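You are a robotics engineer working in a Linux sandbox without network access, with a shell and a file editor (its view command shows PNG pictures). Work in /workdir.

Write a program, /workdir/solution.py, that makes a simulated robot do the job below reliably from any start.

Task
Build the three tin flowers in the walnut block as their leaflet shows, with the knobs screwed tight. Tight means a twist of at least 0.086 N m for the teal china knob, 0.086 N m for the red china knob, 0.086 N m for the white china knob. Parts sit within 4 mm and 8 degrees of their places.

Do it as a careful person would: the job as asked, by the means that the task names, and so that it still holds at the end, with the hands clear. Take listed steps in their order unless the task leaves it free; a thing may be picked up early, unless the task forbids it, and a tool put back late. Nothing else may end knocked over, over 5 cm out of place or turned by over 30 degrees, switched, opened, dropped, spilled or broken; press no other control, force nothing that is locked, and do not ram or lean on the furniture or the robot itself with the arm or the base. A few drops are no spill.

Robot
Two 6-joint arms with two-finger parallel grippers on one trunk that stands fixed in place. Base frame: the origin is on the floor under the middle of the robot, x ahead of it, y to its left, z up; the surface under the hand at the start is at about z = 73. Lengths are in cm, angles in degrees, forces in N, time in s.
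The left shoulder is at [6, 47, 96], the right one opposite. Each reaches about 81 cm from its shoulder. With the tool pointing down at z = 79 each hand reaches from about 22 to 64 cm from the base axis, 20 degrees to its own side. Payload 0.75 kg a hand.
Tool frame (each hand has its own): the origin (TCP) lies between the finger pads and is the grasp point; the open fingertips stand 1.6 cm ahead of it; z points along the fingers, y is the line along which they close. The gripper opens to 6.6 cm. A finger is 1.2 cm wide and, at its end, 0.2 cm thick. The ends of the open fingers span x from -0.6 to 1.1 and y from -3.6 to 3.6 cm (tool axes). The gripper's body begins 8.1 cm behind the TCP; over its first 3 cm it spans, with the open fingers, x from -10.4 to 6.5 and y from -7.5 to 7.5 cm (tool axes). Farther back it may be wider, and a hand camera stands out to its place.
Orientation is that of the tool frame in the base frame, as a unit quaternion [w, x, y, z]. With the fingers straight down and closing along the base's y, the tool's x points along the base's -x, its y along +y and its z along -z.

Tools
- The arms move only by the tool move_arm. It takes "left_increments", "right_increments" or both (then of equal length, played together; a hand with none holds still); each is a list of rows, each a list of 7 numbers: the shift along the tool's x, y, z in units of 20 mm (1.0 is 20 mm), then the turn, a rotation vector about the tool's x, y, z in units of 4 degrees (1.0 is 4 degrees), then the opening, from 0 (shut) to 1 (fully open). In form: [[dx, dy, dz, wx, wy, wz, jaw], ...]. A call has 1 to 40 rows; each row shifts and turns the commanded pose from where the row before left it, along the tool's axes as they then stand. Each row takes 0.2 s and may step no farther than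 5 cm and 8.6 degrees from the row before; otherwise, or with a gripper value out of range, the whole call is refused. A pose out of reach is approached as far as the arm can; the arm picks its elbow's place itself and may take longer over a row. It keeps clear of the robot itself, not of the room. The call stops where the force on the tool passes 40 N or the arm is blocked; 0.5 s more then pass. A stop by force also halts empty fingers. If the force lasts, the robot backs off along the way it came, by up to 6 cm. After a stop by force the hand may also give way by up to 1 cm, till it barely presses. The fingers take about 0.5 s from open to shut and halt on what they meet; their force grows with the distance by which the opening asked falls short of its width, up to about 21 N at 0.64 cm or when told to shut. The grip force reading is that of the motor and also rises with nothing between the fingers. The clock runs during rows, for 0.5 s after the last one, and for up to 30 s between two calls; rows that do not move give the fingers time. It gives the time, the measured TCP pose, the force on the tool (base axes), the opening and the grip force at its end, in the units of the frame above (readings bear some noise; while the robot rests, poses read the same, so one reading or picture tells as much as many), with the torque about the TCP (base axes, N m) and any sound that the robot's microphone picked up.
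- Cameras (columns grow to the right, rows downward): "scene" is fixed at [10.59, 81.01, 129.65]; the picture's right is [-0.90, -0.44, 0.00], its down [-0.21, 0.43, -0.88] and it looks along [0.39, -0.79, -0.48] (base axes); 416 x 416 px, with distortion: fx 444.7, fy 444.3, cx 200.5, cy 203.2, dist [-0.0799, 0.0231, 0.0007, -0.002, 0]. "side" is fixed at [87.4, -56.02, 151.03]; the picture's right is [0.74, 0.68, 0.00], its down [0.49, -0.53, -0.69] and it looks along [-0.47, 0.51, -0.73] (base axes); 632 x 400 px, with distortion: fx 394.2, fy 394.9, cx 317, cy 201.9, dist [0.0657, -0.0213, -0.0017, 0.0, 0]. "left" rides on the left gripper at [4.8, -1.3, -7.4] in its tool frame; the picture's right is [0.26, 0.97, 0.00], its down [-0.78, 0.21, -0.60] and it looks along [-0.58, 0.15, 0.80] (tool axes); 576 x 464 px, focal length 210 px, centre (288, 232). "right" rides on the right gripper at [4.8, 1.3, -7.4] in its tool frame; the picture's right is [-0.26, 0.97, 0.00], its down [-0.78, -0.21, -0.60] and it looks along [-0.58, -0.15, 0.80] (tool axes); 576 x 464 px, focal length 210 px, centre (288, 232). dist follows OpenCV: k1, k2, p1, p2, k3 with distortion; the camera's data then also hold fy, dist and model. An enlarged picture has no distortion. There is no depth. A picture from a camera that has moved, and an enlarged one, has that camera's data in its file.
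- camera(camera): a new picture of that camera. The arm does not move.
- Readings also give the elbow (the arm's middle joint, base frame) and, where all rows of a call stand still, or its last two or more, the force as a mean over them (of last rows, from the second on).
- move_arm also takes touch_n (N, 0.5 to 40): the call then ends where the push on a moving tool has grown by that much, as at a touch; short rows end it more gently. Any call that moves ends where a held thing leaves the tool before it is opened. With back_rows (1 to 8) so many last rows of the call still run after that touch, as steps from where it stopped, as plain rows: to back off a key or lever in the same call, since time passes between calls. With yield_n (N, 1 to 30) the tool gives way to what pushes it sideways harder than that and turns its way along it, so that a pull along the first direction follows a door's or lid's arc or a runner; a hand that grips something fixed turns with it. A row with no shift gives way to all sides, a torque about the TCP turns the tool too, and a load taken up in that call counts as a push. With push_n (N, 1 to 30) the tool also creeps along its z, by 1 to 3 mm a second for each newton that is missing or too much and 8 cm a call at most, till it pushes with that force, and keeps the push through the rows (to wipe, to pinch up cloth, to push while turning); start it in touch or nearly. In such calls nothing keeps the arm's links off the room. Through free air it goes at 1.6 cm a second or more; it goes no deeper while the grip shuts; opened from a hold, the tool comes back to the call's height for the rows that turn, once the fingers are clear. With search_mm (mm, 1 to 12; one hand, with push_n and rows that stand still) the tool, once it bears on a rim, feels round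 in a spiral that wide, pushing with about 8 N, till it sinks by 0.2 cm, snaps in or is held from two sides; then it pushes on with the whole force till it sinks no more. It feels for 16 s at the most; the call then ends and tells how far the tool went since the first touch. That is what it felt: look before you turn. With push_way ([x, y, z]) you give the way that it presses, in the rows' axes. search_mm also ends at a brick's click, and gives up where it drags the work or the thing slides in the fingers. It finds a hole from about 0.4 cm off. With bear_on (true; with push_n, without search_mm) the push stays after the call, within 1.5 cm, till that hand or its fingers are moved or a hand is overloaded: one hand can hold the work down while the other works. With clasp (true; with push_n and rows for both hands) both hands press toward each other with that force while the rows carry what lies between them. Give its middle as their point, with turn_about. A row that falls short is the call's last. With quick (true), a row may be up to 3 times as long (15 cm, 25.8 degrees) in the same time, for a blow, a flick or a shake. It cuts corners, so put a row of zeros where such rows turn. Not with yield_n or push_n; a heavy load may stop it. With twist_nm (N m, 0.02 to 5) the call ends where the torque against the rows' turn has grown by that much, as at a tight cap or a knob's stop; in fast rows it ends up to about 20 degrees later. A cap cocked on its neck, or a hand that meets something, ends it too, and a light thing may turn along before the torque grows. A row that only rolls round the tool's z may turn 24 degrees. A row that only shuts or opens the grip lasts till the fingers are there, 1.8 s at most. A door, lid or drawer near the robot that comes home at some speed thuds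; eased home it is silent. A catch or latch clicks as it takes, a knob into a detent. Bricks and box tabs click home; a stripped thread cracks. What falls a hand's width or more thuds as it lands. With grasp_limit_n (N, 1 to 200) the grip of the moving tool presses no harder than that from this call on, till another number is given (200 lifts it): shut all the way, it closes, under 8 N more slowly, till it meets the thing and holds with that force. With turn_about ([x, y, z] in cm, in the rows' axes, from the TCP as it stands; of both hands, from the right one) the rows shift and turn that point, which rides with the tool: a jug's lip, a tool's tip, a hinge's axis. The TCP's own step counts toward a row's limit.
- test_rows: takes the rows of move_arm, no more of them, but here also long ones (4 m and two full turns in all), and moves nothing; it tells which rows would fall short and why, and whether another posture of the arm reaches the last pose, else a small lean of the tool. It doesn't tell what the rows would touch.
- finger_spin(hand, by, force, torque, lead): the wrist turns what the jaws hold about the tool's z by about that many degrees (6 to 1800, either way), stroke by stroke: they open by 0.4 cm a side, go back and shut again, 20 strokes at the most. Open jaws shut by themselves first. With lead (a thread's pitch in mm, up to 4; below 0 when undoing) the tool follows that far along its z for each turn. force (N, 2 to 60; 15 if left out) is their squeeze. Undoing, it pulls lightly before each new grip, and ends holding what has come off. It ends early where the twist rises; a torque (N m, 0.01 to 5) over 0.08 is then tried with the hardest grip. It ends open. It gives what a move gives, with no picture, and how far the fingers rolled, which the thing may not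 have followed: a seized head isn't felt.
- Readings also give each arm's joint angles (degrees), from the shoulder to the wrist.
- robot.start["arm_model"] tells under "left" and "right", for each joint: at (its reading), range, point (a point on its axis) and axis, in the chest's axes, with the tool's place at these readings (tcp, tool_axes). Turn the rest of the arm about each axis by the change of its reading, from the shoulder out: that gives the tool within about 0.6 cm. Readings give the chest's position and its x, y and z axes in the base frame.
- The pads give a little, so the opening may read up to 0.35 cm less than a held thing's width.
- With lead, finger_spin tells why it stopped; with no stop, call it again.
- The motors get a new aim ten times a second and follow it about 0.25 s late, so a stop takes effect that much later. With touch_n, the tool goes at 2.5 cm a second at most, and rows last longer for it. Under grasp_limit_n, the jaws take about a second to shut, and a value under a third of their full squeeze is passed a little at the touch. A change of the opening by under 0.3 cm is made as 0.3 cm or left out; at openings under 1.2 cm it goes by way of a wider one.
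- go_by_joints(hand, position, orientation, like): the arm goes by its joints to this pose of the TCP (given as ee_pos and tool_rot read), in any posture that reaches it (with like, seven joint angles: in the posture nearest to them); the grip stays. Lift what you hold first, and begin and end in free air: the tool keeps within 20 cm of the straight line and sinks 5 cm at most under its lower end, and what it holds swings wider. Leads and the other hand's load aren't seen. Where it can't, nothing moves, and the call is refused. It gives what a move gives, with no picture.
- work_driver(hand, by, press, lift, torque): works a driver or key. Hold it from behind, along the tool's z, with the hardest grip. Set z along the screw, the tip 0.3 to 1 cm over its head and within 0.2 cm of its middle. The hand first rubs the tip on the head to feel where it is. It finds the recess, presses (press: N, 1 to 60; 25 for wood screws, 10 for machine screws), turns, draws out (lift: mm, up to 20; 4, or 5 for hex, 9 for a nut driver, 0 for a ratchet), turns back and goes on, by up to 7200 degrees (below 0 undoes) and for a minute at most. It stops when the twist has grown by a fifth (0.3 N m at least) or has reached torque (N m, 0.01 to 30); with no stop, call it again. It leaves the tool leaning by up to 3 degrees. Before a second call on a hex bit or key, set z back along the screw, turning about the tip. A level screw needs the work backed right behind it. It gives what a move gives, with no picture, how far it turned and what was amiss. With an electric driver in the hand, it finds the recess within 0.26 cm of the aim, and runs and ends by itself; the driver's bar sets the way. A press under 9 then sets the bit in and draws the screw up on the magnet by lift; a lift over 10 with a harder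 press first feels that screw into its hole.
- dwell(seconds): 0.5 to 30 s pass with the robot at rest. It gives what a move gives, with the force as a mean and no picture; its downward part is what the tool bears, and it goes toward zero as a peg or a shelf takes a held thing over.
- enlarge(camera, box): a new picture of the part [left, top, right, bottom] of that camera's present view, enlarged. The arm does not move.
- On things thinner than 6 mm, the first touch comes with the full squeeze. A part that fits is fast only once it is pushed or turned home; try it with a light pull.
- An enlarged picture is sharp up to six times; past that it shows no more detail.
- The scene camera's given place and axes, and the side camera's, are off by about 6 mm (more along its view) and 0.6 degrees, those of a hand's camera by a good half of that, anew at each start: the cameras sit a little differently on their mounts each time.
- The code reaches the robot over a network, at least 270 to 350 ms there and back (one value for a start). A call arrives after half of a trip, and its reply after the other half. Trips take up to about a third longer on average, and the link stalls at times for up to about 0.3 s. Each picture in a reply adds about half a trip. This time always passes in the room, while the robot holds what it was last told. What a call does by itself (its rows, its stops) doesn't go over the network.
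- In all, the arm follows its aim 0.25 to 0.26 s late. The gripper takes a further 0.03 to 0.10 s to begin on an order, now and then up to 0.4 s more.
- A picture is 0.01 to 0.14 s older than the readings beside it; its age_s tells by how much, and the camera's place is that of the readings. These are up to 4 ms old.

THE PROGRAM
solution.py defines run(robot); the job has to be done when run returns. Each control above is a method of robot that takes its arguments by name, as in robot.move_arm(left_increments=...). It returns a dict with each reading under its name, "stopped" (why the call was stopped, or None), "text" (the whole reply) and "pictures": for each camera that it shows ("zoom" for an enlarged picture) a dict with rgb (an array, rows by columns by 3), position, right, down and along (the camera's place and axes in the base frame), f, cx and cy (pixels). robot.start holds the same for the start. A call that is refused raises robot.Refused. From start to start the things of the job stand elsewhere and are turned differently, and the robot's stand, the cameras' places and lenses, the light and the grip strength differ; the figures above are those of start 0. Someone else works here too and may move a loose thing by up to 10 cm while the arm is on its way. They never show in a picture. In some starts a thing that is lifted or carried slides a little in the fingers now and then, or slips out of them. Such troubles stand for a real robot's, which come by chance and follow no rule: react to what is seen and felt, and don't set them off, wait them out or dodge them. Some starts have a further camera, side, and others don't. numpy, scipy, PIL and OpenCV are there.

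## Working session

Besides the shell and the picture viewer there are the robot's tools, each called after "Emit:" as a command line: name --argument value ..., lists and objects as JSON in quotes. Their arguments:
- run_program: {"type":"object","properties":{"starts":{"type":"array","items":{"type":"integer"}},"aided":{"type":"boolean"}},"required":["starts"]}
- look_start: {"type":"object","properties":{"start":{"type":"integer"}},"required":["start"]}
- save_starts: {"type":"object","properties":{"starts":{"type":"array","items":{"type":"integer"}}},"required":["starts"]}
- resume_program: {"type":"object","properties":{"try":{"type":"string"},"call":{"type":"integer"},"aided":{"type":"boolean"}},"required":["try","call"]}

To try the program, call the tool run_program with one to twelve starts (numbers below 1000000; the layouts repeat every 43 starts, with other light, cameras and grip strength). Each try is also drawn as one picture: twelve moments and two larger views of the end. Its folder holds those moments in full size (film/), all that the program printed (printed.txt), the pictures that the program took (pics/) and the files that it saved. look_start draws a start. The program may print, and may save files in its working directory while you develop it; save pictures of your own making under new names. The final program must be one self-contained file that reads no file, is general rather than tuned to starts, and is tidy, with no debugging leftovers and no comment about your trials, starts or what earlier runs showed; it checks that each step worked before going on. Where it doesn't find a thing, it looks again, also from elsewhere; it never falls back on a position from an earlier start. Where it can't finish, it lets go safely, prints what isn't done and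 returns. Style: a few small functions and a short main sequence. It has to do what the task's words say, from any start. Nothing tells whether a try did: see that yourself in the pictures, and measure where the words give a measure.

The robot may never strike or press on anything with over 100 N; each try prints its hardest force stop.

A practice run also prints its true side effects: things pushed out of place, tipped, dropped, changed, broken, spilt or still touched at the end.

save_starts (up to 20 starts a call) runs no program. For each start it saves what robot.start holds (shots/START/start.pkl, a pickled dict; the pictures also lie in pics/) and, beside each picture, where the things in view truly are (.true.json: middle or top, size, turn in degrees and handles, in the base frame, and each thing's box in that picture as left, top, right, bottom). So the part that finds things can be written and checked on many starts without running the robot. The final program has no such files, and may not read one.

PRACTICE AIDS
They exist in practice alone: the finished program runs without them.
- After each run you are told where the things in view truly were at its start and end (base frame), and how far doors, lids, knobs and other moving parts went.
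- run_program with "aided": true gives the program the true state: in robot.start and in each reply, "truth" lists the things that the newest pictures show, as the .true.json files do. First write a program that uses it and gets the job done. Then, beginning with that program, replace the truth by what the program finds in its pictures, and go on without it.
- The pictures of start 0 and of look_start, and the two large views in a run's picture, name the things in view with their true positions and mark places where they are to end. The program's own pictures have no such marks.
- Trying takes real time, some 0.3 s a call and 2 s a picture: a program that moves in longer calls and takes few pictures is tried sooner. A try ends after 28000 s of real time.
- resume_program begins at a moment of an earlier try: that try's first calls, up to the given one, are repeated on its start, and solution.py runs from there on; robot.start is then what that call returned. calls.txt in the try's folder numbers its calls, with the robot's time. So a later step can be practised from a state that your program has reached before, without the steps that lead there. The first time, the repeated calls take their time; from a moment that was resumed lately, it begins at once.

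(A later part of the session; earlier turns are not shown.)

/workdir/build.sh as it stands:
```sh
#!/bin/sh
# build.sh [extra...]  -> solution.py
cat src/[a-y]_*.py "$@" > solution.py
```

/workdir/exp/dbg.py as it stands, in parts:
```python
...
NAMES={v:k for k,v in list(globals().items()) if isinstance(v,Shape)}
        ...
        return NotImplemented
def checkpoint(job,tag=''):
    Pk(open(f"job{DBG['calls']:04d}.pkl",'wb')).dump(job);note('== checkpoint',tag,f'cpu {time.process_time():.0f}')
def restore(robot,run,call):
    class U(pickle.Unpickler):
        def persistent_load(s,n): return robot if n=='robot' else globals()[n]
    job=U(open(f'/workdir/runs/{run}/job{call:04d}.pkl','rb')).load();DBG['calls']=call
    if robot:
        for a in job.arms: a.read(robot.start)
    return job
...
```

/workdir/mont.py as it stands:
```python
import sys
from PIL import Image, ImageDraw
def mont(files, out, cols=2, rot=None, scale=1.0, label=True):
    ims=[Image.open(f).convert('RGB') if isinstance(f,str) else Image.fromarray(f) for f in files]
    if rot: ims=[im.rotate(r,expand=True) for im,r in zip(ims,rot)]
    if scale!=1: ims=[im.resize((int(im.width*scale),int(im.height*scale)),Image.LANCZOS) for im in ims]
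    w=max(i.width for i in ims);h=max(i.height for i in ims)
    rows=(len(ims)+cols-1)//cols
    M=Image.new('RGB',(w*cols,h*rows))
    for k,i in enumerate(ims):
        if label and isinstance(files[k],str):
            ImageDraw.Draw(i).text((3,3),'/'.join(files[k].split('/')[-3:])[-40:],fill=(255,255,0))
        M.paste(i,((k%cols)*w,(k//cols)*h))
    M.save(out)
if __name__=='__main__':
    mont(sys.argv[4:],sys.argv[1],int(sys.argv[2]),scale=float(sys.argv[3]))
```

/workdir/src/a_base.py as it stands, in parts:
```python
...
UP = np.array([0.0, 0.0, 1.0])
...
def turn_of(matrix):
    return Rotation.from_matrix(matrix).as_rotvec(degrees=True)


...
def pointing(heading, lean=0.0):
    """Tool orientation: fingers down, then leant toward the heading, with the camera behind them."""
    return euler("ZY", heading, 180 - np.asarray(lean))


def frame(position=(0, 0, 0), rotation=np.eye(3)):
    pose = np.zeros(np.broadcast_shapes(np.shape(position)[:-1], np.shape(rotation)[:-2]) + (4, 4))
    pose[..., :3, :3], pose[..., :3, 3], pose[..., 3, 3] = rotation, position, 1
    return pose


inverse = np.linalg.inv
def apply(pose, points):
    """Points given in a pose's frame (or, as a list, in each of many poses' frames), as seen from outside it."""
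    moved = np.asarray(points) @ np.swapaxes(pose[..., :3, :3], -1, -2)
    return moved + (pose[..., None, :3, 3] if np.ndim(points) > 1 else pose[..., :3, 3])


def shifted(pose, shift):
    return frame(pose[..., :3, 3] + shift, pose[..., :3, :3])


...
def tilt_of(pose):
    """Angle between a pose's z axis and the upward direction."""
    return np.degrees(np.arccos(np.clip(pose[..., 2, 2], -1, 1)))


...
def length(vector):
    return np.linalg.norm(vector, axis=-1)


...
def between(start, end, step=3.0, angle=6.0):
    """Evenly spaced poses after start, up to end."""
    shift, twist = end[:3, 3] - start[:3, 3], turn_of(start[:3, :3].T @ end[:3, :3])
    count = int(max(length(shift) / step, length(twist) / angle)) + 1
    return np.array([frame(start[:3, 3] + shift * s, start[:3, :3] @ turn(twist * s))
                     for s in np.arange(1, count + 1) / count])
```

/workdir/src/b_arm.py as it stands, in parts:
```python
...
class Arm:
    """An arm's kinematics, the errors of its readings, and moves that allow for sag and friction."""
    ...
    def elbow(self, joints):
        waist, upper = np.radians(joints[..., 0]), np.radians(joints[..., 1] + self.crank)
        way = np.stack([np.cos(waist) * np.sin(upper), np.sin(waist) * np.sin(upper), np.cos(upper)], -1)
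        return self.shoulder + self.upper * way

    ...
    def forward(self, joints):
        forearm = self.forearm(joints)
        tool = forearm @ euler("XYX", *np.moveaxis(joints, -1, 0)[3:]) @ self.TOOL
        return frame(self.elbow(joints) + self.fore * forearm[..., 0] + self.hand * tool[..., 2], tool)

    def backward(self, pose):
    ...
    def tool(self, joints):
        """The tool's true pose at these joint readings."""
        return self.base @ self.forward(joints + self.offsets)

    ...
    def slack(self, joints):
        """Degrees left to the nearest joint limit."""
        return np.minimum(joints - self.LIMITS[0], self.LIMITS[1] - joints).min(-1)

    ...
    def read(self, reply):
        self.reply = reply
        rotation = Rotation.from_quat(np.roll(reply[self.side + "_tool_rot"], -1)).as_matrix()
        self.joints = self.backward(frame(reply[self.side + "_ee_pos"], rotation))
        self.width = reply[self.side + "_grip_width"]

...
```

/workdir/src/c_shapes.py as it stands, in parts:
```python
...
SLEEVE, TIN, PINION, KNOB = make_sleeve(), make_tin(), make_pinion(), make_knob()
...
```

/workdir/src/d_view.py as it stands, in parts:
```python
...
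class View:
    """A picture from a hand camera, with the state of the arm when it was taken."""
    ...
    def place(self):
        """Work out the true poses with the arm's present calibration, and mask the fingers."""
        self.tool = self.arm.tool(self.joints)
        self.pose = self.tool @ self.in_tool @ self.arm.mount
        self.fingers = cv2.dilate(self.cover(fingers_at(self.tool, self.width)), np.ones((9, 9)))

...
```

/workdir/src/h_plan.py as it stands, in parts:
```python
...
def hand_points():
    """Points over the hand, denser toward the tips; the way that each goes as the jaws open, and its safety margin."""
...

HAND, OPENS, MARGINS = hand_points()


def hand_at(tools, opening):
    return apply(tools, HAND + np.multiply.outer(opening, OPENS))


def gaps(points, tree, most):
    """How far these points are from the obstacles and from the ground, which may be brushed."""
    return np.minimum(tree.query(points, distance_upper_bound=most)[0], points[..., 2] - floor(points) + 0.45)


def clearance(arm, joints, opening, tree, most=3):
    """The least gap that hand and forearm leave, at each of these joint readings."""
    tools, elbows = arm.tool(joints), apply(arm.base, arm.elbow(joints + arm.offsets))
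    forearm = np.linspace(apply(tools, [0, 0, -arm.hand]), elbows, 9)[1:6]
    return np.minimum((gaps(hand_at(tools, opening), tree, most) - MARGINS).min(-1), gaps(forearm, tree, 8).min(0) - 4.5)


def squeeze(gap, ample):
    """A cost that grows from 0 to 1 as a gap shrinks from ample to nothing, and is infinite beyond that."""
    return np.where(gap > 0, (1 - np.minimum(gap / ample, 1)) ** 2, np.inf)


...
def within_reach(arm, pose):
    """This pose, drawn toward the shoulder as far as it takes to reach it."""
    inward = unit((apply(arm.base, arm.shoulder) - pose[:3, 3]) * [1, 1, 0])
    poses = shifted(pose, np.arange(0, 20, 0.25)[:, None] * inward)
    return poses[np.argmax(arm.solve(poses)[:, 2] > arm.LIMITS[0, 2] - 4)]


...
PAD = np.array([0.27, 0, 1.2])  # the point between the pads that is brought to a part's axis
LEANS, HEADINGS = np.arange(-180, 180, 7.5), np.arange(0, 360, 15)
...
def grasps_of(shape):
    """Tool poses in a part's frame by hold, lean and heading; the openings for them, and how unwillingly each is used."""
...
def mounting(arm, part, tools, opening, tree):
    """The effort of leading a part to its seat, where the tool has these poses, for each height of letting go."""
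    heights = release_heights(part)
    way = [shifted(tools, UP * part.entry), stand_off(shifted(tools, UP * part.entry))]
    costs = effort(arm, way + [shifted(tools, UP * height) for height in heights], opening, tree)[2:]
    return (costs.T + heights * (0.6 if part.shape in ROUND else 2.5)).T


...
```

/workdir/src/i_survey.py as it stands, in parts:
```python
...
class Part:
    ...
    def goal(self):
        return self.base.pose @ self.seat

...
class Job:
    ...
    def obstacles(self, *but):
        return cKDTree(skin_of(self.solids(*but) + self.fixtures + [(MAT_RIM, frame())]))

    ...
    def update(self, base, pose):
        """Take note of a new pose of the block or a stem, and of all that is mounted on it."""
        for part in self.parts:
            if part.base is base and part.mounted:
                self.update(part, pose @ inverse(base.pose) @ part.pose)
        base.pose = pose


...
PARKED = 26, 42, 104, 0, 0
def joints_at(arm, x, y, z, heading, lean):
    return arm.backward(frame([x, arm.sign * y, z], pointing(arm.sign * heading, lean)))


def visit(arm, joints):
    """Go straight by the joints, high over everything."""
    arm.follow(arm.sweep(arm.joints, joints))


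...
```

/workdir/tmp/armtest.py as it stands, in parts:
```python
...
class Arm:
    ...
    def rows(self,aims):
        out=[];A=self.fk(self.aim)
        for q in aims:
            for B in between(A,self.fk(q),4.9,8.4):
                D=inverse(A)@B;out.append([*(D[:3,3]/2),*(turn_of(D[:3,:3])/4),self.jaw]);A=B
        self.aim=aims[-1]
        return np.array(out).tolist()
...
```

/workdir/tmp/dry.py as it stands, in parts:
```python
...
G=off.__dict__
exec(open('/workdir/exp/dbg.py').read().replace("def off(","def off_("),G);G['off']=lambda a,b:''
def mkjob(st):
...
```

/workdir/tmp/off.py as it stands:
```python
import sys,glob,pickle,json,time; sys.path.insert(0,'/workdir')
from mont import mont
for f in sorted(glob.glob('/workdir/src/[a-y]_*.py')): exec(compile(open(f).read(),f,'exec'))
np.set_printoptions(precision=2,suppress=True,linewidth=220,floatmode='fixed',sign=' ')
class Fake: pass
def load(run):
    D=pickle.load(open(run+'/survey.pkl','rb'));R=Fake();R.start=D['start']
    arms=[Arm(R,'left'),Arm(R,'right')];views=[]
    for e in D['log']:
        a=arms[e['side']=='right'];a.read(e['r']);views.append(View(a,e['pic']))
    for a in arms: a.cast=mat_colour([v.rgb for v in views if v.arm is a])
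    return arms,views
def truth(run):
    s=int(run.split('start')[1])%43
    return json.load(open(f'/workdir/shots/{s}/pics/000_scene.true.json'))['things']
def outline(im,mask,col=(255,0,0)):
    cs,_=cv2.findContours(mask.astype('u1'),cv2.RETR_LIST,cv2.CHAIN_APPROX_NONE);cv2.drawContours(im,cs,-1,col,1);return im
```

View /workdir/tmp/a.png

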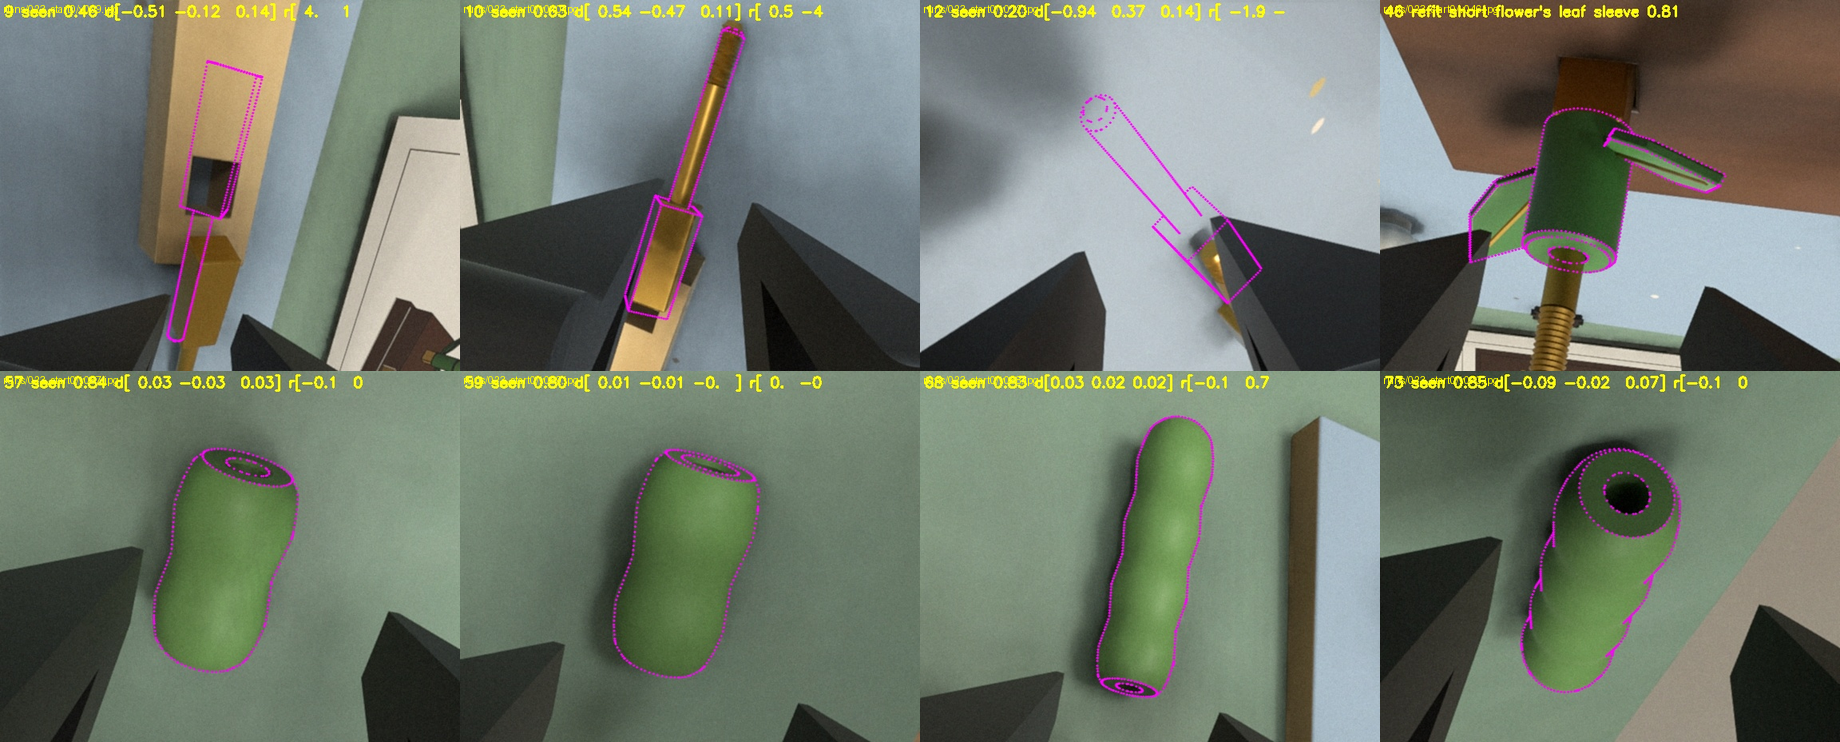

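```bash
cd /workdir; ls runs/024_start12/film; cat start0/pics/000_side.json | head -c 600; python3 - <<'E'
import pickle
d=pickle.load(open('/workdir/shots/0/start.pkl','rb'));print([k for k in d]); print(d['arm_model'].keys(), d['arm_model']['right'])
E
```

```text
00_0s.png
01_25s.png
02_51s.png
03_71s.png
04_100s.png
05_129s.png
06_160s.png
07_211s.png
08_263s.png
09_310s.png
10_383s.png
11_459s.png
{"position": [87.4, -56.02, 151.03], "right": [0.7366, 0.6763, 0.0], "down": [0.4905, -0.5341, -0.6886], "along": [-0.4657, 0.5072, -0.7252], "f": 394.2, "cx": 317.0, "cy": 201.9, "fy": 394.9, "dist": [0.0657, -0.0213, -0.0017, 0.0, 0], "model": "radial", "age_s": 0.094}['stopped', 'text', 't', 'left_ee_pos', 'left_tool_rot', 'left_force', 'left_torque', 'left_grip_width', 'left_finger_force', 'left_joint angles', 'left_elbow', 'right_ee_pos', 'right_tool_rot', 'right_force', 'right_torque', 'right_grip_width', 'right_finger_force', 'right_joint angles', 'right_elbow', 'chest position', 'chest axes', 'pictures', 'arm_model']
dict_keys(['left', 'right']) {'at': [49.99, 6.33, 0.0, 81.12, 0.11, 93.13, 49.79], 'range': [[-175.0, 175.0], [-104.0, 70.0], [0.0, 0.0], [2.0, 178.0], [-175.0, 175.0], [-105.0, 126.0], [-175.0, 175.0]], 'point': [[6.0, -47.0, -4.81], [6.0, -47.0, 0.0], [6.0, -47.0, 0.0], [11.93, -39.93, 29.16], [24.78, -24.63, 30.05], [31.2, -16.98, 30.5], [31.12, -17.05, 20.02]], 'axis': [[0.0, 0.0, 1.0], [-0.7659, 0.6429, 0.0], [0.0, 0.0, 0.0], [-0.7659, 0.6429, 0.0], [0.6423, 0.7652, 0.0445], [-0.766, 0.6429, 0.0019], [-0.008, -0.0065, -0.9999]], 'slides': [False, False, False, False, False, False, False], 'tcp': [31.05, -17.11, 10.52], 'tool_axes': [[-1.0, -0.0028, 0.0072], [-0.0028, 1.0, -0.0065], [-0.0072, -0.0065, -1.0]]}
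```

```bash
cd /workdir; python3 mont.py tmp/a.png 2 1 runs/024_start12/film/11_459s.png shots/3/pics/000_side.png 2>/dev/null || (ls shots/3/pics; python3 mont.py tmp/a.png 2 1 runs/024_start12/film/11_459s.png shots/0/pics/000_side.png)
```

```text
(no output)
```

View /workdir/tmp/a.png

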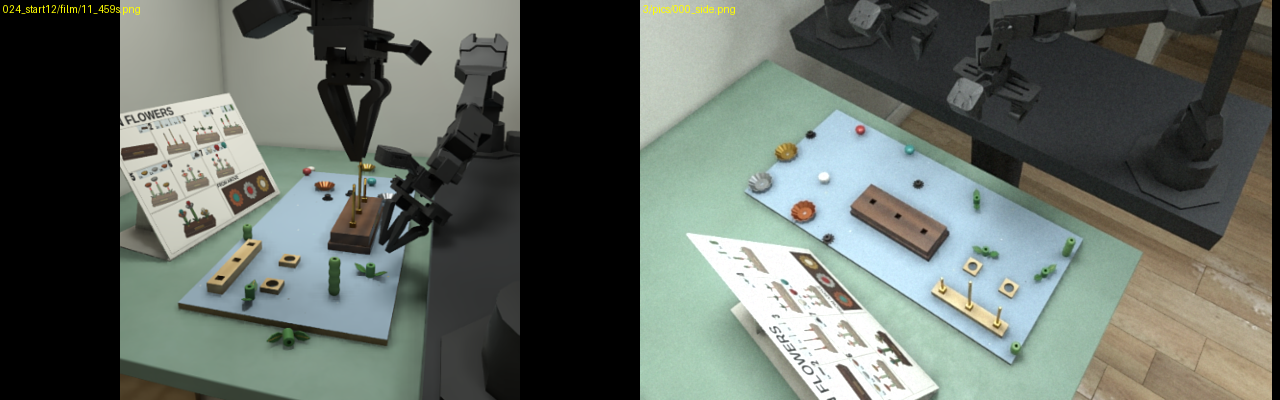

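```bash
cd /workdir; cat > exp/t1.py <<'E'
def run(robot):
    rng=np.random.default_rng(robot.start['left_ee_pos'][0].__hash__()%1000);arms=[Arm(robot,'left'),Arm(robot,'right')];out=[]
    for a in arms: visit(a,joints_at(a,*PARKED))
    for a in arms:
        visit(a,joints_at(a,36,20,100,0,0));start=a.forward(a.aim);n=0
        while n<130:
            P=frame([rng.uniform(20,38),a.sign*rng.uniform(-20,45),rng.uniform(75,88)],pointing(rng.uniform(-180,180),rng.uniform(-50,50)))
            q=a.backward(P)
            if a.slack(q)<0: continue
            H=hand_at(P,3.);d=length(np.maximum(H[:,[0,2]]-[18,83.5],0)).min()
            if d>7: continue
            n+=1;rows=[];last=start;top=a.backward(within_reach(a,shifted(P,[6,0,12])))
            for T in [*a.forward(np.linspace(a.aim,top,12)[1:]),*between(a.forward(top),P,3)]:
                s=inverse(last)@T;last=T;rows.append([*s[:3,3]/2,*turn_of(s[:3,:3])/4,3/6.6])
            try: t=robot.test_rows(**{a.side+'_increments':np.array(rows).tolist()})['text']
            except robot.Refused as e: t='REF '+str(e)
            out.append((a.side,P,len(rows),t))
        visit(a,joints_at(a,*PARKED))
    pickle.dump(out,open('probe.pkl','wb'))
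E
./build.sh exp/dbg.py exp/t1.py
```

```text
(no output)
```

Emit:
run_program --starts '[12]'

```text
start 12: the program ran to its end; ended at 107 s after 266 calls; force stops 0; side effects: none; picture: runs/025_start12/film.png
truly, at the start (base frame, cm): walnut block middle [42.5, -5.0, 76.1], turned -90.0 degrees; middle stem middle [51.0, 26.0, 79.7], turned -90.0 degrees; leaf sleeve middle [44.9, 27.7, 75.3], turned -82.0 degrees; short green spindle middle [54.0, 7.9, 75.8], turned -90.0 degrees; copper tart tin middle [46.6, -26.9, 74.8], turned -128.0 degrees; dark pinion middle [43.9, -19.4, 74.8], turned 177.0 degrees; tall stem middle [51.0, 19.5, 81.3], turned -90.0 degrees; leaf sleeve middle [36.1, 34.7, 73.8], turned 24.0 degrees; long green spindle middle [27.2, -1.9, 77.4], turned 106.0 degrees; silver tart tin middle [31.0, -14.7, 74.8], turned 177.0 degrees; dark pinion middle [28.6, -38.2, 74.8], turned 123.0 degrees; short stem middle [51.0, 13.0, 78.1], turned -90.0 degrees; leaf sleeve middle [28.2, 10.0, 75.3], turned -23.0 degrees; brass tart tin middle [39.0, -51.7, 73.6], turned 3.0 degrees; dark pinion middle [38.8, -24.0, 74.8], turned -165.0 degrees; teal china knob middle [34.7, -33.3, 75.3], turned 179.0 degrees
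truly, at the end (base frame, cm): walnut block middle [42.5, -5.0, 76.1], turned -90.0 degrees; middle stem middle [51.0, 26.0, 79.7], turned -90.0 degrees; leaf sleeve middle [44.9, 27.7, 75.3], turned -82.0 degrees; short green spindle middle [54.0, 7.9, 75.8], turned -90.0 degrees; copper tart tin middle [46.6, -26.9, 74.8], turned -128.0 degrees; dark pinion middle [43.9, -19.4, 74.8], turned 177.0 degrees; tall stem middle [51.0, 19.5, 81.3], turned -90.0 degrees; leaf sleeve middle [36.1, 34.7, 73.8], turned 24.0 degrees; long green spindle middle [27.2, -1.9, 77.4], turned 106.0 degrees; silver tart tin middle [31.0, -14.7, 74.8], turned 177.0 degrees; dark pinion middle [28.6, -38.2, 74.8], turned 123.0 degrees; short stem middle [51.0, 13.0, 78.1], turned -90.0 degrees; leaf sleeve middle [28.2, 10.0, 75.3], turned -23.0 degrees; brass tart tin middle [39.0, -51.7, 73.6], turned 3.0 degrees; dark pinion middle [38.8, -24.0, 74.8], turned -165.0 degrees; teal china knob middle [34.7, -33.3, 75.3], turned 179.0 degrees
```

```bash
cd /workdir/tmp; cat > p1.py <<'E'
from dat import *
import collections,re
O=pickle.load(open('../runs/025_start12/probe.pkl','rb'))
print(collections.Counter(re.sub(r'[-\d.]+','#',t)[:70].replace('left','').replace('right','') if 'body' not in t else 'body' for _,_,_,t in O).most_common(5))
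bad=np.array(['body' in t for *_,t in O]);P=np.array([o[1] for o in O]);H=hand_at(P,3.)
res=[]
for X in np.arange(12,24,.5):
    for Z in np.arange(80,88,.5):
        v=H[...,[0,2]]-[X,Z];d=(length(np.maximum(v,0))+np.minimum(v.max(-1),0)).min(1)
        res.append((d[bad].max()-d[~bad].min(),X,Z,d[bad].max(),min(((d<t)!=bad).sum() for t in d)))
for r in sorted(res)[:5]: print(np.array(r))
# deck from the side pictures
for s in (0,3):
    c=json.load(open(f'../shots/{s}/pics/000_side.json'));print(c['position'],c['f'])
E
python3 p1.py
```

```text
[('every row is in reach', 208), ('body', 51), (' hand would fall short: row #, #, # (row #: joint # at its end (# ', 1)]
[  1.40  18.50  84.00   0.36  14.00]
[ 1.40 19.00 84.50 -0.14 14.00]
[ 1.40 19.50 85.00 -0.64 14.00]
[ 1.40 20.00 85.50 -1.14 14.00]
[ 1.40 20.50 86.00 -1.64 14.00]
[87.4, -56.02, 151.03] 394.2
[85.54, 41.2, 164.91] 458.1
```

```bash
cd /workdir; python3 - <<'E'
s=open('src/h_plan.py').read()
old=s[s.index("def clearance"):s.index("def squeeze")]
s=s.replace(old,'''def clearance(arm, joints, opening, tree, most=3):
    """The least gap that hand and forearm leave to the obstacles and to the robot's deck, at each of these joint readings."""
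    tools, elbows = arm.tool(joints), apply(arm.base, arm.elbow(joints + arm.offsets))
    forearm = np.linspace(apply(tools, [0, 0, -arm.hand]), elbows, 9)[1:6]
    deck = length((hand_at(arm.forward(joints), opening)[..., ::2] - DECK_EDGE).clip(0)).min(-1) - 0.5
    return np.min([(gaps(hand_at(tools, opening), tree, most) - MARGINS).min(-1), gaps(forearm, tree, 8).min(0) - 4.5, deck], 0)


''').replace("HAND, OPENS, MARGINS = hand_points()\n","HAND, OPENS, MARGINS = hand_points()\nDECK_EDGE = 18.5, 84  # x and z, in the robot's frame, of the top front edge of what the arms stand on\n")
open('src/h_plan.py','w').write(s)
E
cd tmp; cat > jl.py <<'E'
from dat import *
import off as _o
G=_o.__dict__
exec(open('/workdir/exp/dbg.py').read(),G);globals().update({k:v for k,v in G.items() if not k.startswith('__')})
np.set_printoptions(precision=1,suppress=True,linewidth=220,floatmode='fixed',sign=' ')
def cps(run): return {l.split('checkpoint ')[1].split(' cpu')[0]:int(l[1:l.index(']')]) for f in('printed.txt','log.txt') if os.path.exists(f'/workdir/runs/{run}/{f}') for l in open(f'/workdir/runs/{run}/{f}') if '== checkpoint' in l}
def jobat(run,name): return restore(None,run,cps(run)[name])
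def vload(job,run,n):
    D=pickle.load(open(f'/workdir/runs/{run}/v{n:03d}.pkl','rb'));d=D['v'];v=View.__new__(View);v.__dict__.update(d);v.rgb=cv2.imdecode(d['png'],1);v.arm=job.arms[d['side']=='right'];v.place();return v,[(G[s],p) for s,p in D['fits']]
E
cat > p2.py <<'E'
from jl import *
job=jobat('023_start0','tall stem');g,o,c=grasps_of(SLEEVE);L=slice(18,31)
def show(t): print('\n'.join(f'{l:6.1f} '+' '.join('  . ' if x>99 else f'{x:4.1f}' for x in r) for l,r in zip(LEANS[L],t[0,L])))
print('own');show(c[...,:12])
p=job.parts[3];arm=job.arms[0];m=mounting(arm,p,p.goal@g,o,job.obstacles(p));print('short mount to seat');show(m[-1])
E
python3 p2.py
```

```text
own
 -45.0  0.0  0.0  0.2  1.6  2.5  3.8   .   3.3  3.9  2.1  0.1  0.0
 -37.5  0.0  0.0  0.0  1.1  2.5  3.9  3.0  2.2  2.0  0.6  0.0  0.0
 -30.0  0.0  0.0  0.0  0.6  2.3  3.2  2.1  1.5  2.2  0.1  0.0  0.0
 -22.5  0.0  0.0  0.0  0.8  2.2  2.7  2.2  1.5  1.7  0.2  0.0  0.0
 -15.0  0.0  0.0  0.0  0.7  1.3  1.6  1.5  1.2  0.8  0.4  0.0  0.0
  -7.5  0.0  0.0  0.0  0.3  0.9  0.8  0.8  1.0  0.9  0.3  0.0  0.0
   0.0  0.0  0.0  0.0  0.1  0.5  0.7  0.7  0.7  0.6  0.1  0.0  0.0
   7.5  0.0  0.0  0.0  0.0  0.9  1.2  0.6  0.8  0.5  0.0  0.0  0.0
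  15.0  0.0  0.0  0.0  0.1  0.9  1.7  1.2  1.2  1.0  0.0  0.0  0.0
  22.5  0.0  0.0  0.0  0.1  1.0  1.7  1.5  1.2  1.3  0.1  0.0  0.0
  30.0  0.0  0.0  0.0  0.1  1.7  2.3  2.2  2.0  1.4  0.4  0.0  0.0
  37.5  0.0  0.0  0.0  0.0  2.1  2.9  2.4  2.9  1.5  0.6  0.0  0.0
  45.0  0.0  0.0  0.0  0.1  2.4  3.3  2.8  3.4  1.7  0.5  0.0  0.0
short mount to seat
 -45.0   .    .    .    .    .    .    .    .    .    .    .    .    .    .    .    .    .    .    .    .    .    .    .    . 
 -37.5   .    .    .    .    .    .    .    .    .    .    .    .    .    .    .    .    .    .    .    .    .    .    .    . 
 -30.0   .    .    .    .    .    .    .    .    .    .    .    .    .    .    .    .    .    .    .    .    .    .    .    . 
 -22.5   .    .    .    .    .    .    .    .    .    .    .    .    .    .    .    .    .    .    .    .    .    .    .    . 
 -15.0   .    .    .    .    .    .    .    .    .    .    .    .    .    .    .    .    .    .    .    .    .    .    .    . 
  -7.5   .    .    .    .    .    .    .    .    .    .    .    .    .    .    .    .    .    .    .    .    .    .    .    . 
   0.0   .    .    .    .    .    .    .    .    .    .    .    .    .    .    .    .    .    .    .    .    .    .    .    . 
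   7.5   .    .    .    .    .    .    .    .    .    .    .    .    .    .    .    .    .    .    .    .    .    .    .    . 
  15.0   .    .    .    .    .    .    .    .    .    .    .    .    .    .    .    .    .    .    .    .    .    .    .    . 
  22.5   .    .    .    .    .    .    .    .    .    .    .    .    .    .    .    .    .    .    .    .    .    .    .    . 
  30.0   .    .    .    .    .    .    .    .    .    .    .    .    .    .    .    .    .    .    .    .    .    .    .    . 
  37.5   .    .    .   3.4  2.0   .    .    .    .    .    .    .    .    .    .    .    .    .    .    .    .    .    .    . 
  45.0   .    .    .   1.6  2.4   .    .    .    .    .    .    .    .    .    .    .    .    .    .    .    .    .    .    . 
```

```bash
cd /workdir/tmp; cat > p3.py <<'E'
from jl import *
job=jobat('023_start0','tall stem')
for n in (57,59,61,66,68,69,71,73,74,76):
    v,f=vload(job,'023_start0',n);s,P=f[0];T=v.tool@frame(UP*4)
    print(n,NAMES[s],'close tilt',round(np.degrees(np.arcsin(T[2,1]))),'tool tilt',round(180-tilt_of(T)),'pad in part',apply(inverse(P)@T,PAD),'tips z',apply(T,[[.27,1.5,1.67],[.27,-1.5,1.67]])[:,2]+1.2)
E
python3 p3.py; grep -n -E "#(61|66|69|71|74|76)$" -A2 ../runs/023_start0/printed.txt | grep -E "width|#" | cut -c1-70
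```

```text
57 SHORT_SPINDLE close tilt -1 tool tilt 1 pad in part [ 0.3  0.4  2.3] tips z [ 0.1  0.2]
59 SHORT_SPINDLE close tilt 7 tool tilt 7 pad in part [ 0.1 -0.1  2.4] tips z [ 0.8  0.5]
61 SHORT_SPINDLE close tilt -11 tool tilt 46 pad in part [ 0.1 -0.1  2.4] tips z [ 0.5  1.1]
66 LONG_SPINDLE close tilt 2 tool tilt 16 pad in part [ 0.3  0.7  5.8] tips z [ 1.3  1.2]
68 LONG_SPINDLE close tilt 21 tool tilt 42 pad in part [-0.0 -0.0  5.5] tips z [ 1.2  0.2]
69 LONG_SPINDLE close tilt 8 tool tilt 8 pad in part [ 0.0  0.5  5.5] tips z [ 1.1  0.8]
71 LONG_SPINDLE close tilt -4 tool tilt 4 pad in part [-0.2  0.2  5.6] tips z [ 0.3  0.5]
73 LONG_SPINDLE close tilt 27 tool tilt 45 pad in part [ 0.0 -0.1  5.8] tips z [ 1.3 -0.1]
74 LONG_SPINDLE close tilt 7 tool tilt 7 pad in part [ 0.0  0.0  5.7] tips z [ 0.8  0.4]
76 LONG_SPINDLE close tilt -7 tool tilt 45 pad in part [ 0.4  0.2  5.9] tips z [ 0.2  0.5]
183:[1400]    seen 0.87 d[-0.07  0.06  0.07] r[-0.1  0.1 13.8]  #61
185-[1405]    width 1.80 
197:[1418]    seen 0.81 d[0.03 0.01 0.01] r[ 0.3 -0.3  0.1]  #66
199-[1422]    width 1.71 
212:[1673]    seen 0.83 d[ 0.01 -0.04  0.12] r[ 1.9 -0.3 -0.1]  #69
214-[1681]    width 1.69 
220:[1809]    seen 0.85 d[ 0.06  0.02 -0.02] r[ 0.4  0.1 15. ]  #71
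222-[1815]    width 1.69 
235:[2070]    seen 0.80 d[-0.01  0.01  0.13] r[ 0.9 -0.7 14.1]  #74
237-[2075]    width 1.69 
243:[2207]    seen 0.84 d[-0.09  0.08  0.09] r[ 0.   0.  15.9]  #76
245-[2214]    width 1.69 
```

```bash
cd /workdir && wc -l src/*.py exp/*.py && cat build.sh && cat src/a_base.py src/b_arm.py
```

```text
   92 src/a_base.py
  124 src/b_arm.py
  174 src/c_shapes.py
  125 src/d_view.py
   79 src/e_calib.py
   65 src/f_fit.py
  175 src/g_find.py
  168 src/h_plan.py
  186 src/i_survey.py
  355 src/k_skills.py
   14 exp/collect.py
   51 exp/common.py
   52 exp/dbg.py
   16 exp/drag.py
   27 exp/knob.py
   12 exp/knob2.py
    9 exp/m1.py
   21 exp/show.py
   19 exp/stems.py
   15 exp/survey.py
   19 exp/t1.py
   31 exp/thread.py
 1829 total
#!/bin/sh
# build.sh [extra...]  -> solution.py
cat src/[a-y]_*.py "$@" > solution.py
from functools import cached_property, lru_cache

import cv2
import numpy as np
from scipy import ndimage
from scipy.spatial import cKDTree
from scipy.spatial.transform import Rotation

UP = np.array([0.0, 0.0, 1.0])


class Trouble(Exception):
    """A step did not work out."""


# ---------------------------------------------------------------- geometry (cm, degrees, 4 x 4 poses)

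def turn(vector):
    """Rotation matrix of a rotation vector."""
    return cv2.Rodrigues(np.radians(np.asarray(vector, float)))[0]


def turn_of(matrix):
    return Rotation.from_matrix(matrix).as_rotvec(degrees=True)


def euler(axes, *angles):
    """Rotation matrices of turns about these axes, one after the other."""
    angles = np.stack(np.broadcast_arrays(*angles), -1)
    matrices = Rotation.from_euler(axes, angles.reshape(-1, len(axes)), degrees=True).as_matrix()
    return matrices.reshape(angles.shape[:-1] + (3, 3))


def yawed(angle):
    return euler("Z", angle)


def pointing(heading, lean=0.0):
    """Tool orientation: fingers down, then leant toward the heading, with the camera behind them."""
    return euler("ZY", heading, 180 - np.asarray(lean))


def frame(position=(0, 0, 0), rotation=np.eye(3)):
    pose = np.zeros(np.broadcast_shapes(np.shape(position)[:-1], np.shape(rotation)[:-2]) + (4, 4))
    pose[..., :3, :3], pose[..., :3, 3], pose[..., 3, 3] = rotation, position, 1
    return pose


inverse = np.linalg.inv


def apply(pose, points):
    """Points given in a pose's frame (or, as a list, in each of many poses' frames), as seen from outside it."""
    moved = np.asarray(points) @ np.swapaxes(pose[..., :3, :3], -1, -2)
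    return moved + (pose[..., None, :3, 3] if np.ndim(points) > 1 else pose[..., :3, 3])


def shifted(pose, shift):
    return frame(pose[..., :3, 3] + shift, pose[..., :3, :3])


def grid(*axes):
    return np.stack(np.meshgrid(*axes, indexing="ij"), -1)


def heading_of(vector):
    return np.degrees(np.arctan2(vector[..., 1], vector[..., 0]))


def tilt_of(pose):
    """Angle between a pose's z axis and the upward direction."""
    return np.degrees(np.arccos(np.clip(pose[..., 2, 2], -1, 1)))


def wrap(angle, period=360.0):
    return (angle + period / 2) % period - period / 2


def length(vector):
    return np.linalg.norm(vector, axis=-1)


def unit(vector):
    return vector / (length(vector)[..., None] + 1e-12)


def between(start, end, step=3.0, angle=6.0):
    """Evenly spaced poses after start, up to end."""
    shift, twist = end[:3, 3] - start[:3, 3], turn_of(start[:3, :3].T @ end[:3, :3])
    count = int(max(length(shift) / step, length(twist) / angle)) + 1
    return np.array([frame(start[:3, 3] + shift * s, start[:3, :3] @ turn(twist * s))
                     for s in np.arange(1, count + 1) / count])


# ---------------------------------------------------------------- arms

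class Arm:
    """An arm's kinematics, the errors of its readings, and moves that allow for sag and friction."""

    FRICTION = np.array([0.14, 1.05, 0.42, 0.13, 0.17, 0.13])  # how far a joint trails its aim
    LIMITS = np.array([[-150, -95, 31, -120, 18, -168], [150, 67, 160, 120, 121, 168]])
    TOOL = turn([0, 90, 0])

    def __init__(self, robot, side):
        self.robot, self.side, self.sign = robot, side, 1 if side == "left" else -1
        model = robot.start["arm_model"][side]
        points = np.array([model["point"][k] for k in (1, 3, 5)] + [model["tcp"]]) + robot.start["chest position"]
        links = np.diff(points, axis=0)
        self.shoulder, (self.upper, self.fore, self.hand) = points[0], length(links)
        self.crank = model["at"][3] - np.degrees(np.arccos(unit(links[0]) @ unit(links[1])))
        self.offsets, self.base, self.mount = np.zeros(6), np.eye(4), np.eye(4)  # found by calibration
        self.jaw, self.parked = 1.0, False
        self.part, self.load = None, None  # what it holds, and that part's pose in the tool frame
        self.read(robot.start)
        self.aim = self.joints + self.sag(self.joints)

    def elbow(self, joints):
        waist, upper = np.radians(joints[..., 0]), np.radians(joints[..., 1] + self.crank)
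        way = np.stack([np.cos(waist) * np.sin(upper), np.sin(waist) * np.sin(upper), np.cos(upper)], -1)
        return self.shoulder + self.upper * way

    @staticmethod
    def forearm(joints):
        return euler("ZY", joints[..., 0], joints[..., 1] + joints[..., 2] - 90)

    def forward(self, joints):
        forearm = self.forearm(joints)
        tool = forearm @ euler("XYX", *np.moveaxis(joints, -1, 0)[3:]) @ self.TOOL
        return frame(self.elbow(joints) + self.fore * forearm[..., 0] + self.hand * tool[..., 2], tool)

    def backward(self, pose):
        wrist = pose[..., :3, 3] - self.hand * pose[..., :3, 2] - self.shoulder
        cosine = (length(wrist) ** 2 - self.upper ** 2 - self.fore ** 2) / (2 * self.upper * self.fore)
        bend = np.arccos(np.clip(cosine, -1, 1))
        upper = (np.arctan2(length(wrist[..., :2]), wrist[..., 2])
                 - np.arctan2(self.fore * np.sin(bend), self.upper + self.fore * np.cos(bend)))
        joints = np.stack([heading_of(wrist), np.degrees(upper) - self.crank, np.degrees(bend) + self.crank], -1)
        hand = np.swapaxes(self.forearm(joints), -1, -2) @ pose[..., :3, :3] @ self.TOOL.T
        wrist = (np.arctan2(hand[..., 1, 0], -hand[..., 2, 0]), np.arccos(np.clip(hand[..., 0, 0], -1, 1)),
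                 np.arctan2(hand[..., 0, 1], hand[..., 0, 2]))
        return np.concatenate([joints, np.degrees(np.stack(wrist, -1))], -1)

    def tool(self, joints):
        """The tool's true pose at these joint readings."""
        return self.base @ self.forward(joints + self.offsets)

    def solve(self, pose):
        """The joint readings at which the tool truly has this pose."""
        return self.backward(inverse(self.base) @ pose) - self.offsets

    def slack(self, joints):
        """Degrees left to the nearest joint limit."""
        return np.minimum(joints - self.LIMITS[0], self.LIMITS[1] - joints).min(-1)

    def sag(self, joints):
        reach = length(self.forward(joints)[..., :2, 3] - self.shoulder[:2])
        return np.multiply.outer(reach - 5, [0, -0.035, 0, 0, 0, 0]) + [0, 0, -0.3, 0, 0, 0]

    def read(self, reply):
        self.reply = reply
        rotation = Rotation.from_quat(np.roll(reply[self.side + "_tool_rot"], -1)).as_matrix()
        self.joints = self.backward(frame(reply[self.side + "_ee_pos"], rotation))
        self.width = reply[self.side + "_grip_width"]

    @property
    def pose(self):
        return self.tool(self.joints)

    def sweep(self, start, end):
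        """Joint readings evenly spaced after start, up to end."""
        poses = self.forward(np.linspace(start, end, 9))
        turns = turn_of(np.swapaxes(poses[:-1, :3, :3], 1, 2) @ poses[1:, :3, :3])
        count = int(8 * max(length(np.diff(poses[:, :3, 3], axis=0)).max() / 3.5, length(turns).max() / 7)) + 1
        return np.linspace(start, end, count + 1)[1:]

    def send(self, aims, **options):
        """Command these joint aims, as steps of the tool from the last aim."""
        rows, last = [], self.forward(self.aim)
        for target in self.forward(np.array(aims)):
            for pose in between(last, target, 4.9, 8.4):
                step, last = inverse(last) @ pose, pose
                rows.append([*step[:3, 3] / 2, *turn_of(step[:3, :3]) / 4, self.jaw])
        self.aim = np.array(aims[-1])
        for first in range(0, len(rows), 40):
            batch = np.array(rows[first:first + 40]).tolist()
            self.read(self.robot.move_arm(**{self.side + "_increments": batch}, **options))
            if self.reply["stopped"]:
                self.aim = self.joints + self.sag(self.joints)
                raise Trouble(self.reply["stopped"])

    def follow(self, path, free=True):
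        """Go through these joint readings, each joint aimed ahead by its friction. Free: it is to touch nothing."""
        way, last, aims = np.zeros(6), self.joints.copy(), []
        for joints, sag in zip(path, self.sag(path)):
            moving = np.abs(joints - last) > 0.05
            way[moving], last[moving] = np.sign(joints - last)[moving], joints[moving]
            aims.append(joints + sag + way * self.FRICTION)
        self.send(aims + [aims[-1]] * 2 + [aims[-1] - way * self.FRICTION])
        if free:
            miss = path[-1] - self.joints
            self.aim -= miss - np.clip(miss, -0.3, 0.3) * np.where(way, 0.6, 1)

    def line(self, pose, step=3.0, free=True):
        self.follow(self.solve(between(self.pose, pose, step)), free)

    def settle(self, pose, point=(0, 0, 0), within=0.06, tries=4):
        """Correct until a point that rides with the tool lies within so much of its place, sideways."""
        for _ in range(tries):
            miss = apply(self.pose, point) - apply(pose, point)
            if length(miss[:2]) < within and abs(miss[2]) < 0.2:
                break
            self.line(pose)

    def grip(self, opening, **options):
        self.jaw = float(np.clip(opening / 6.6, 0, 1))
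        self.send([self.aim] * 2, **options)
```

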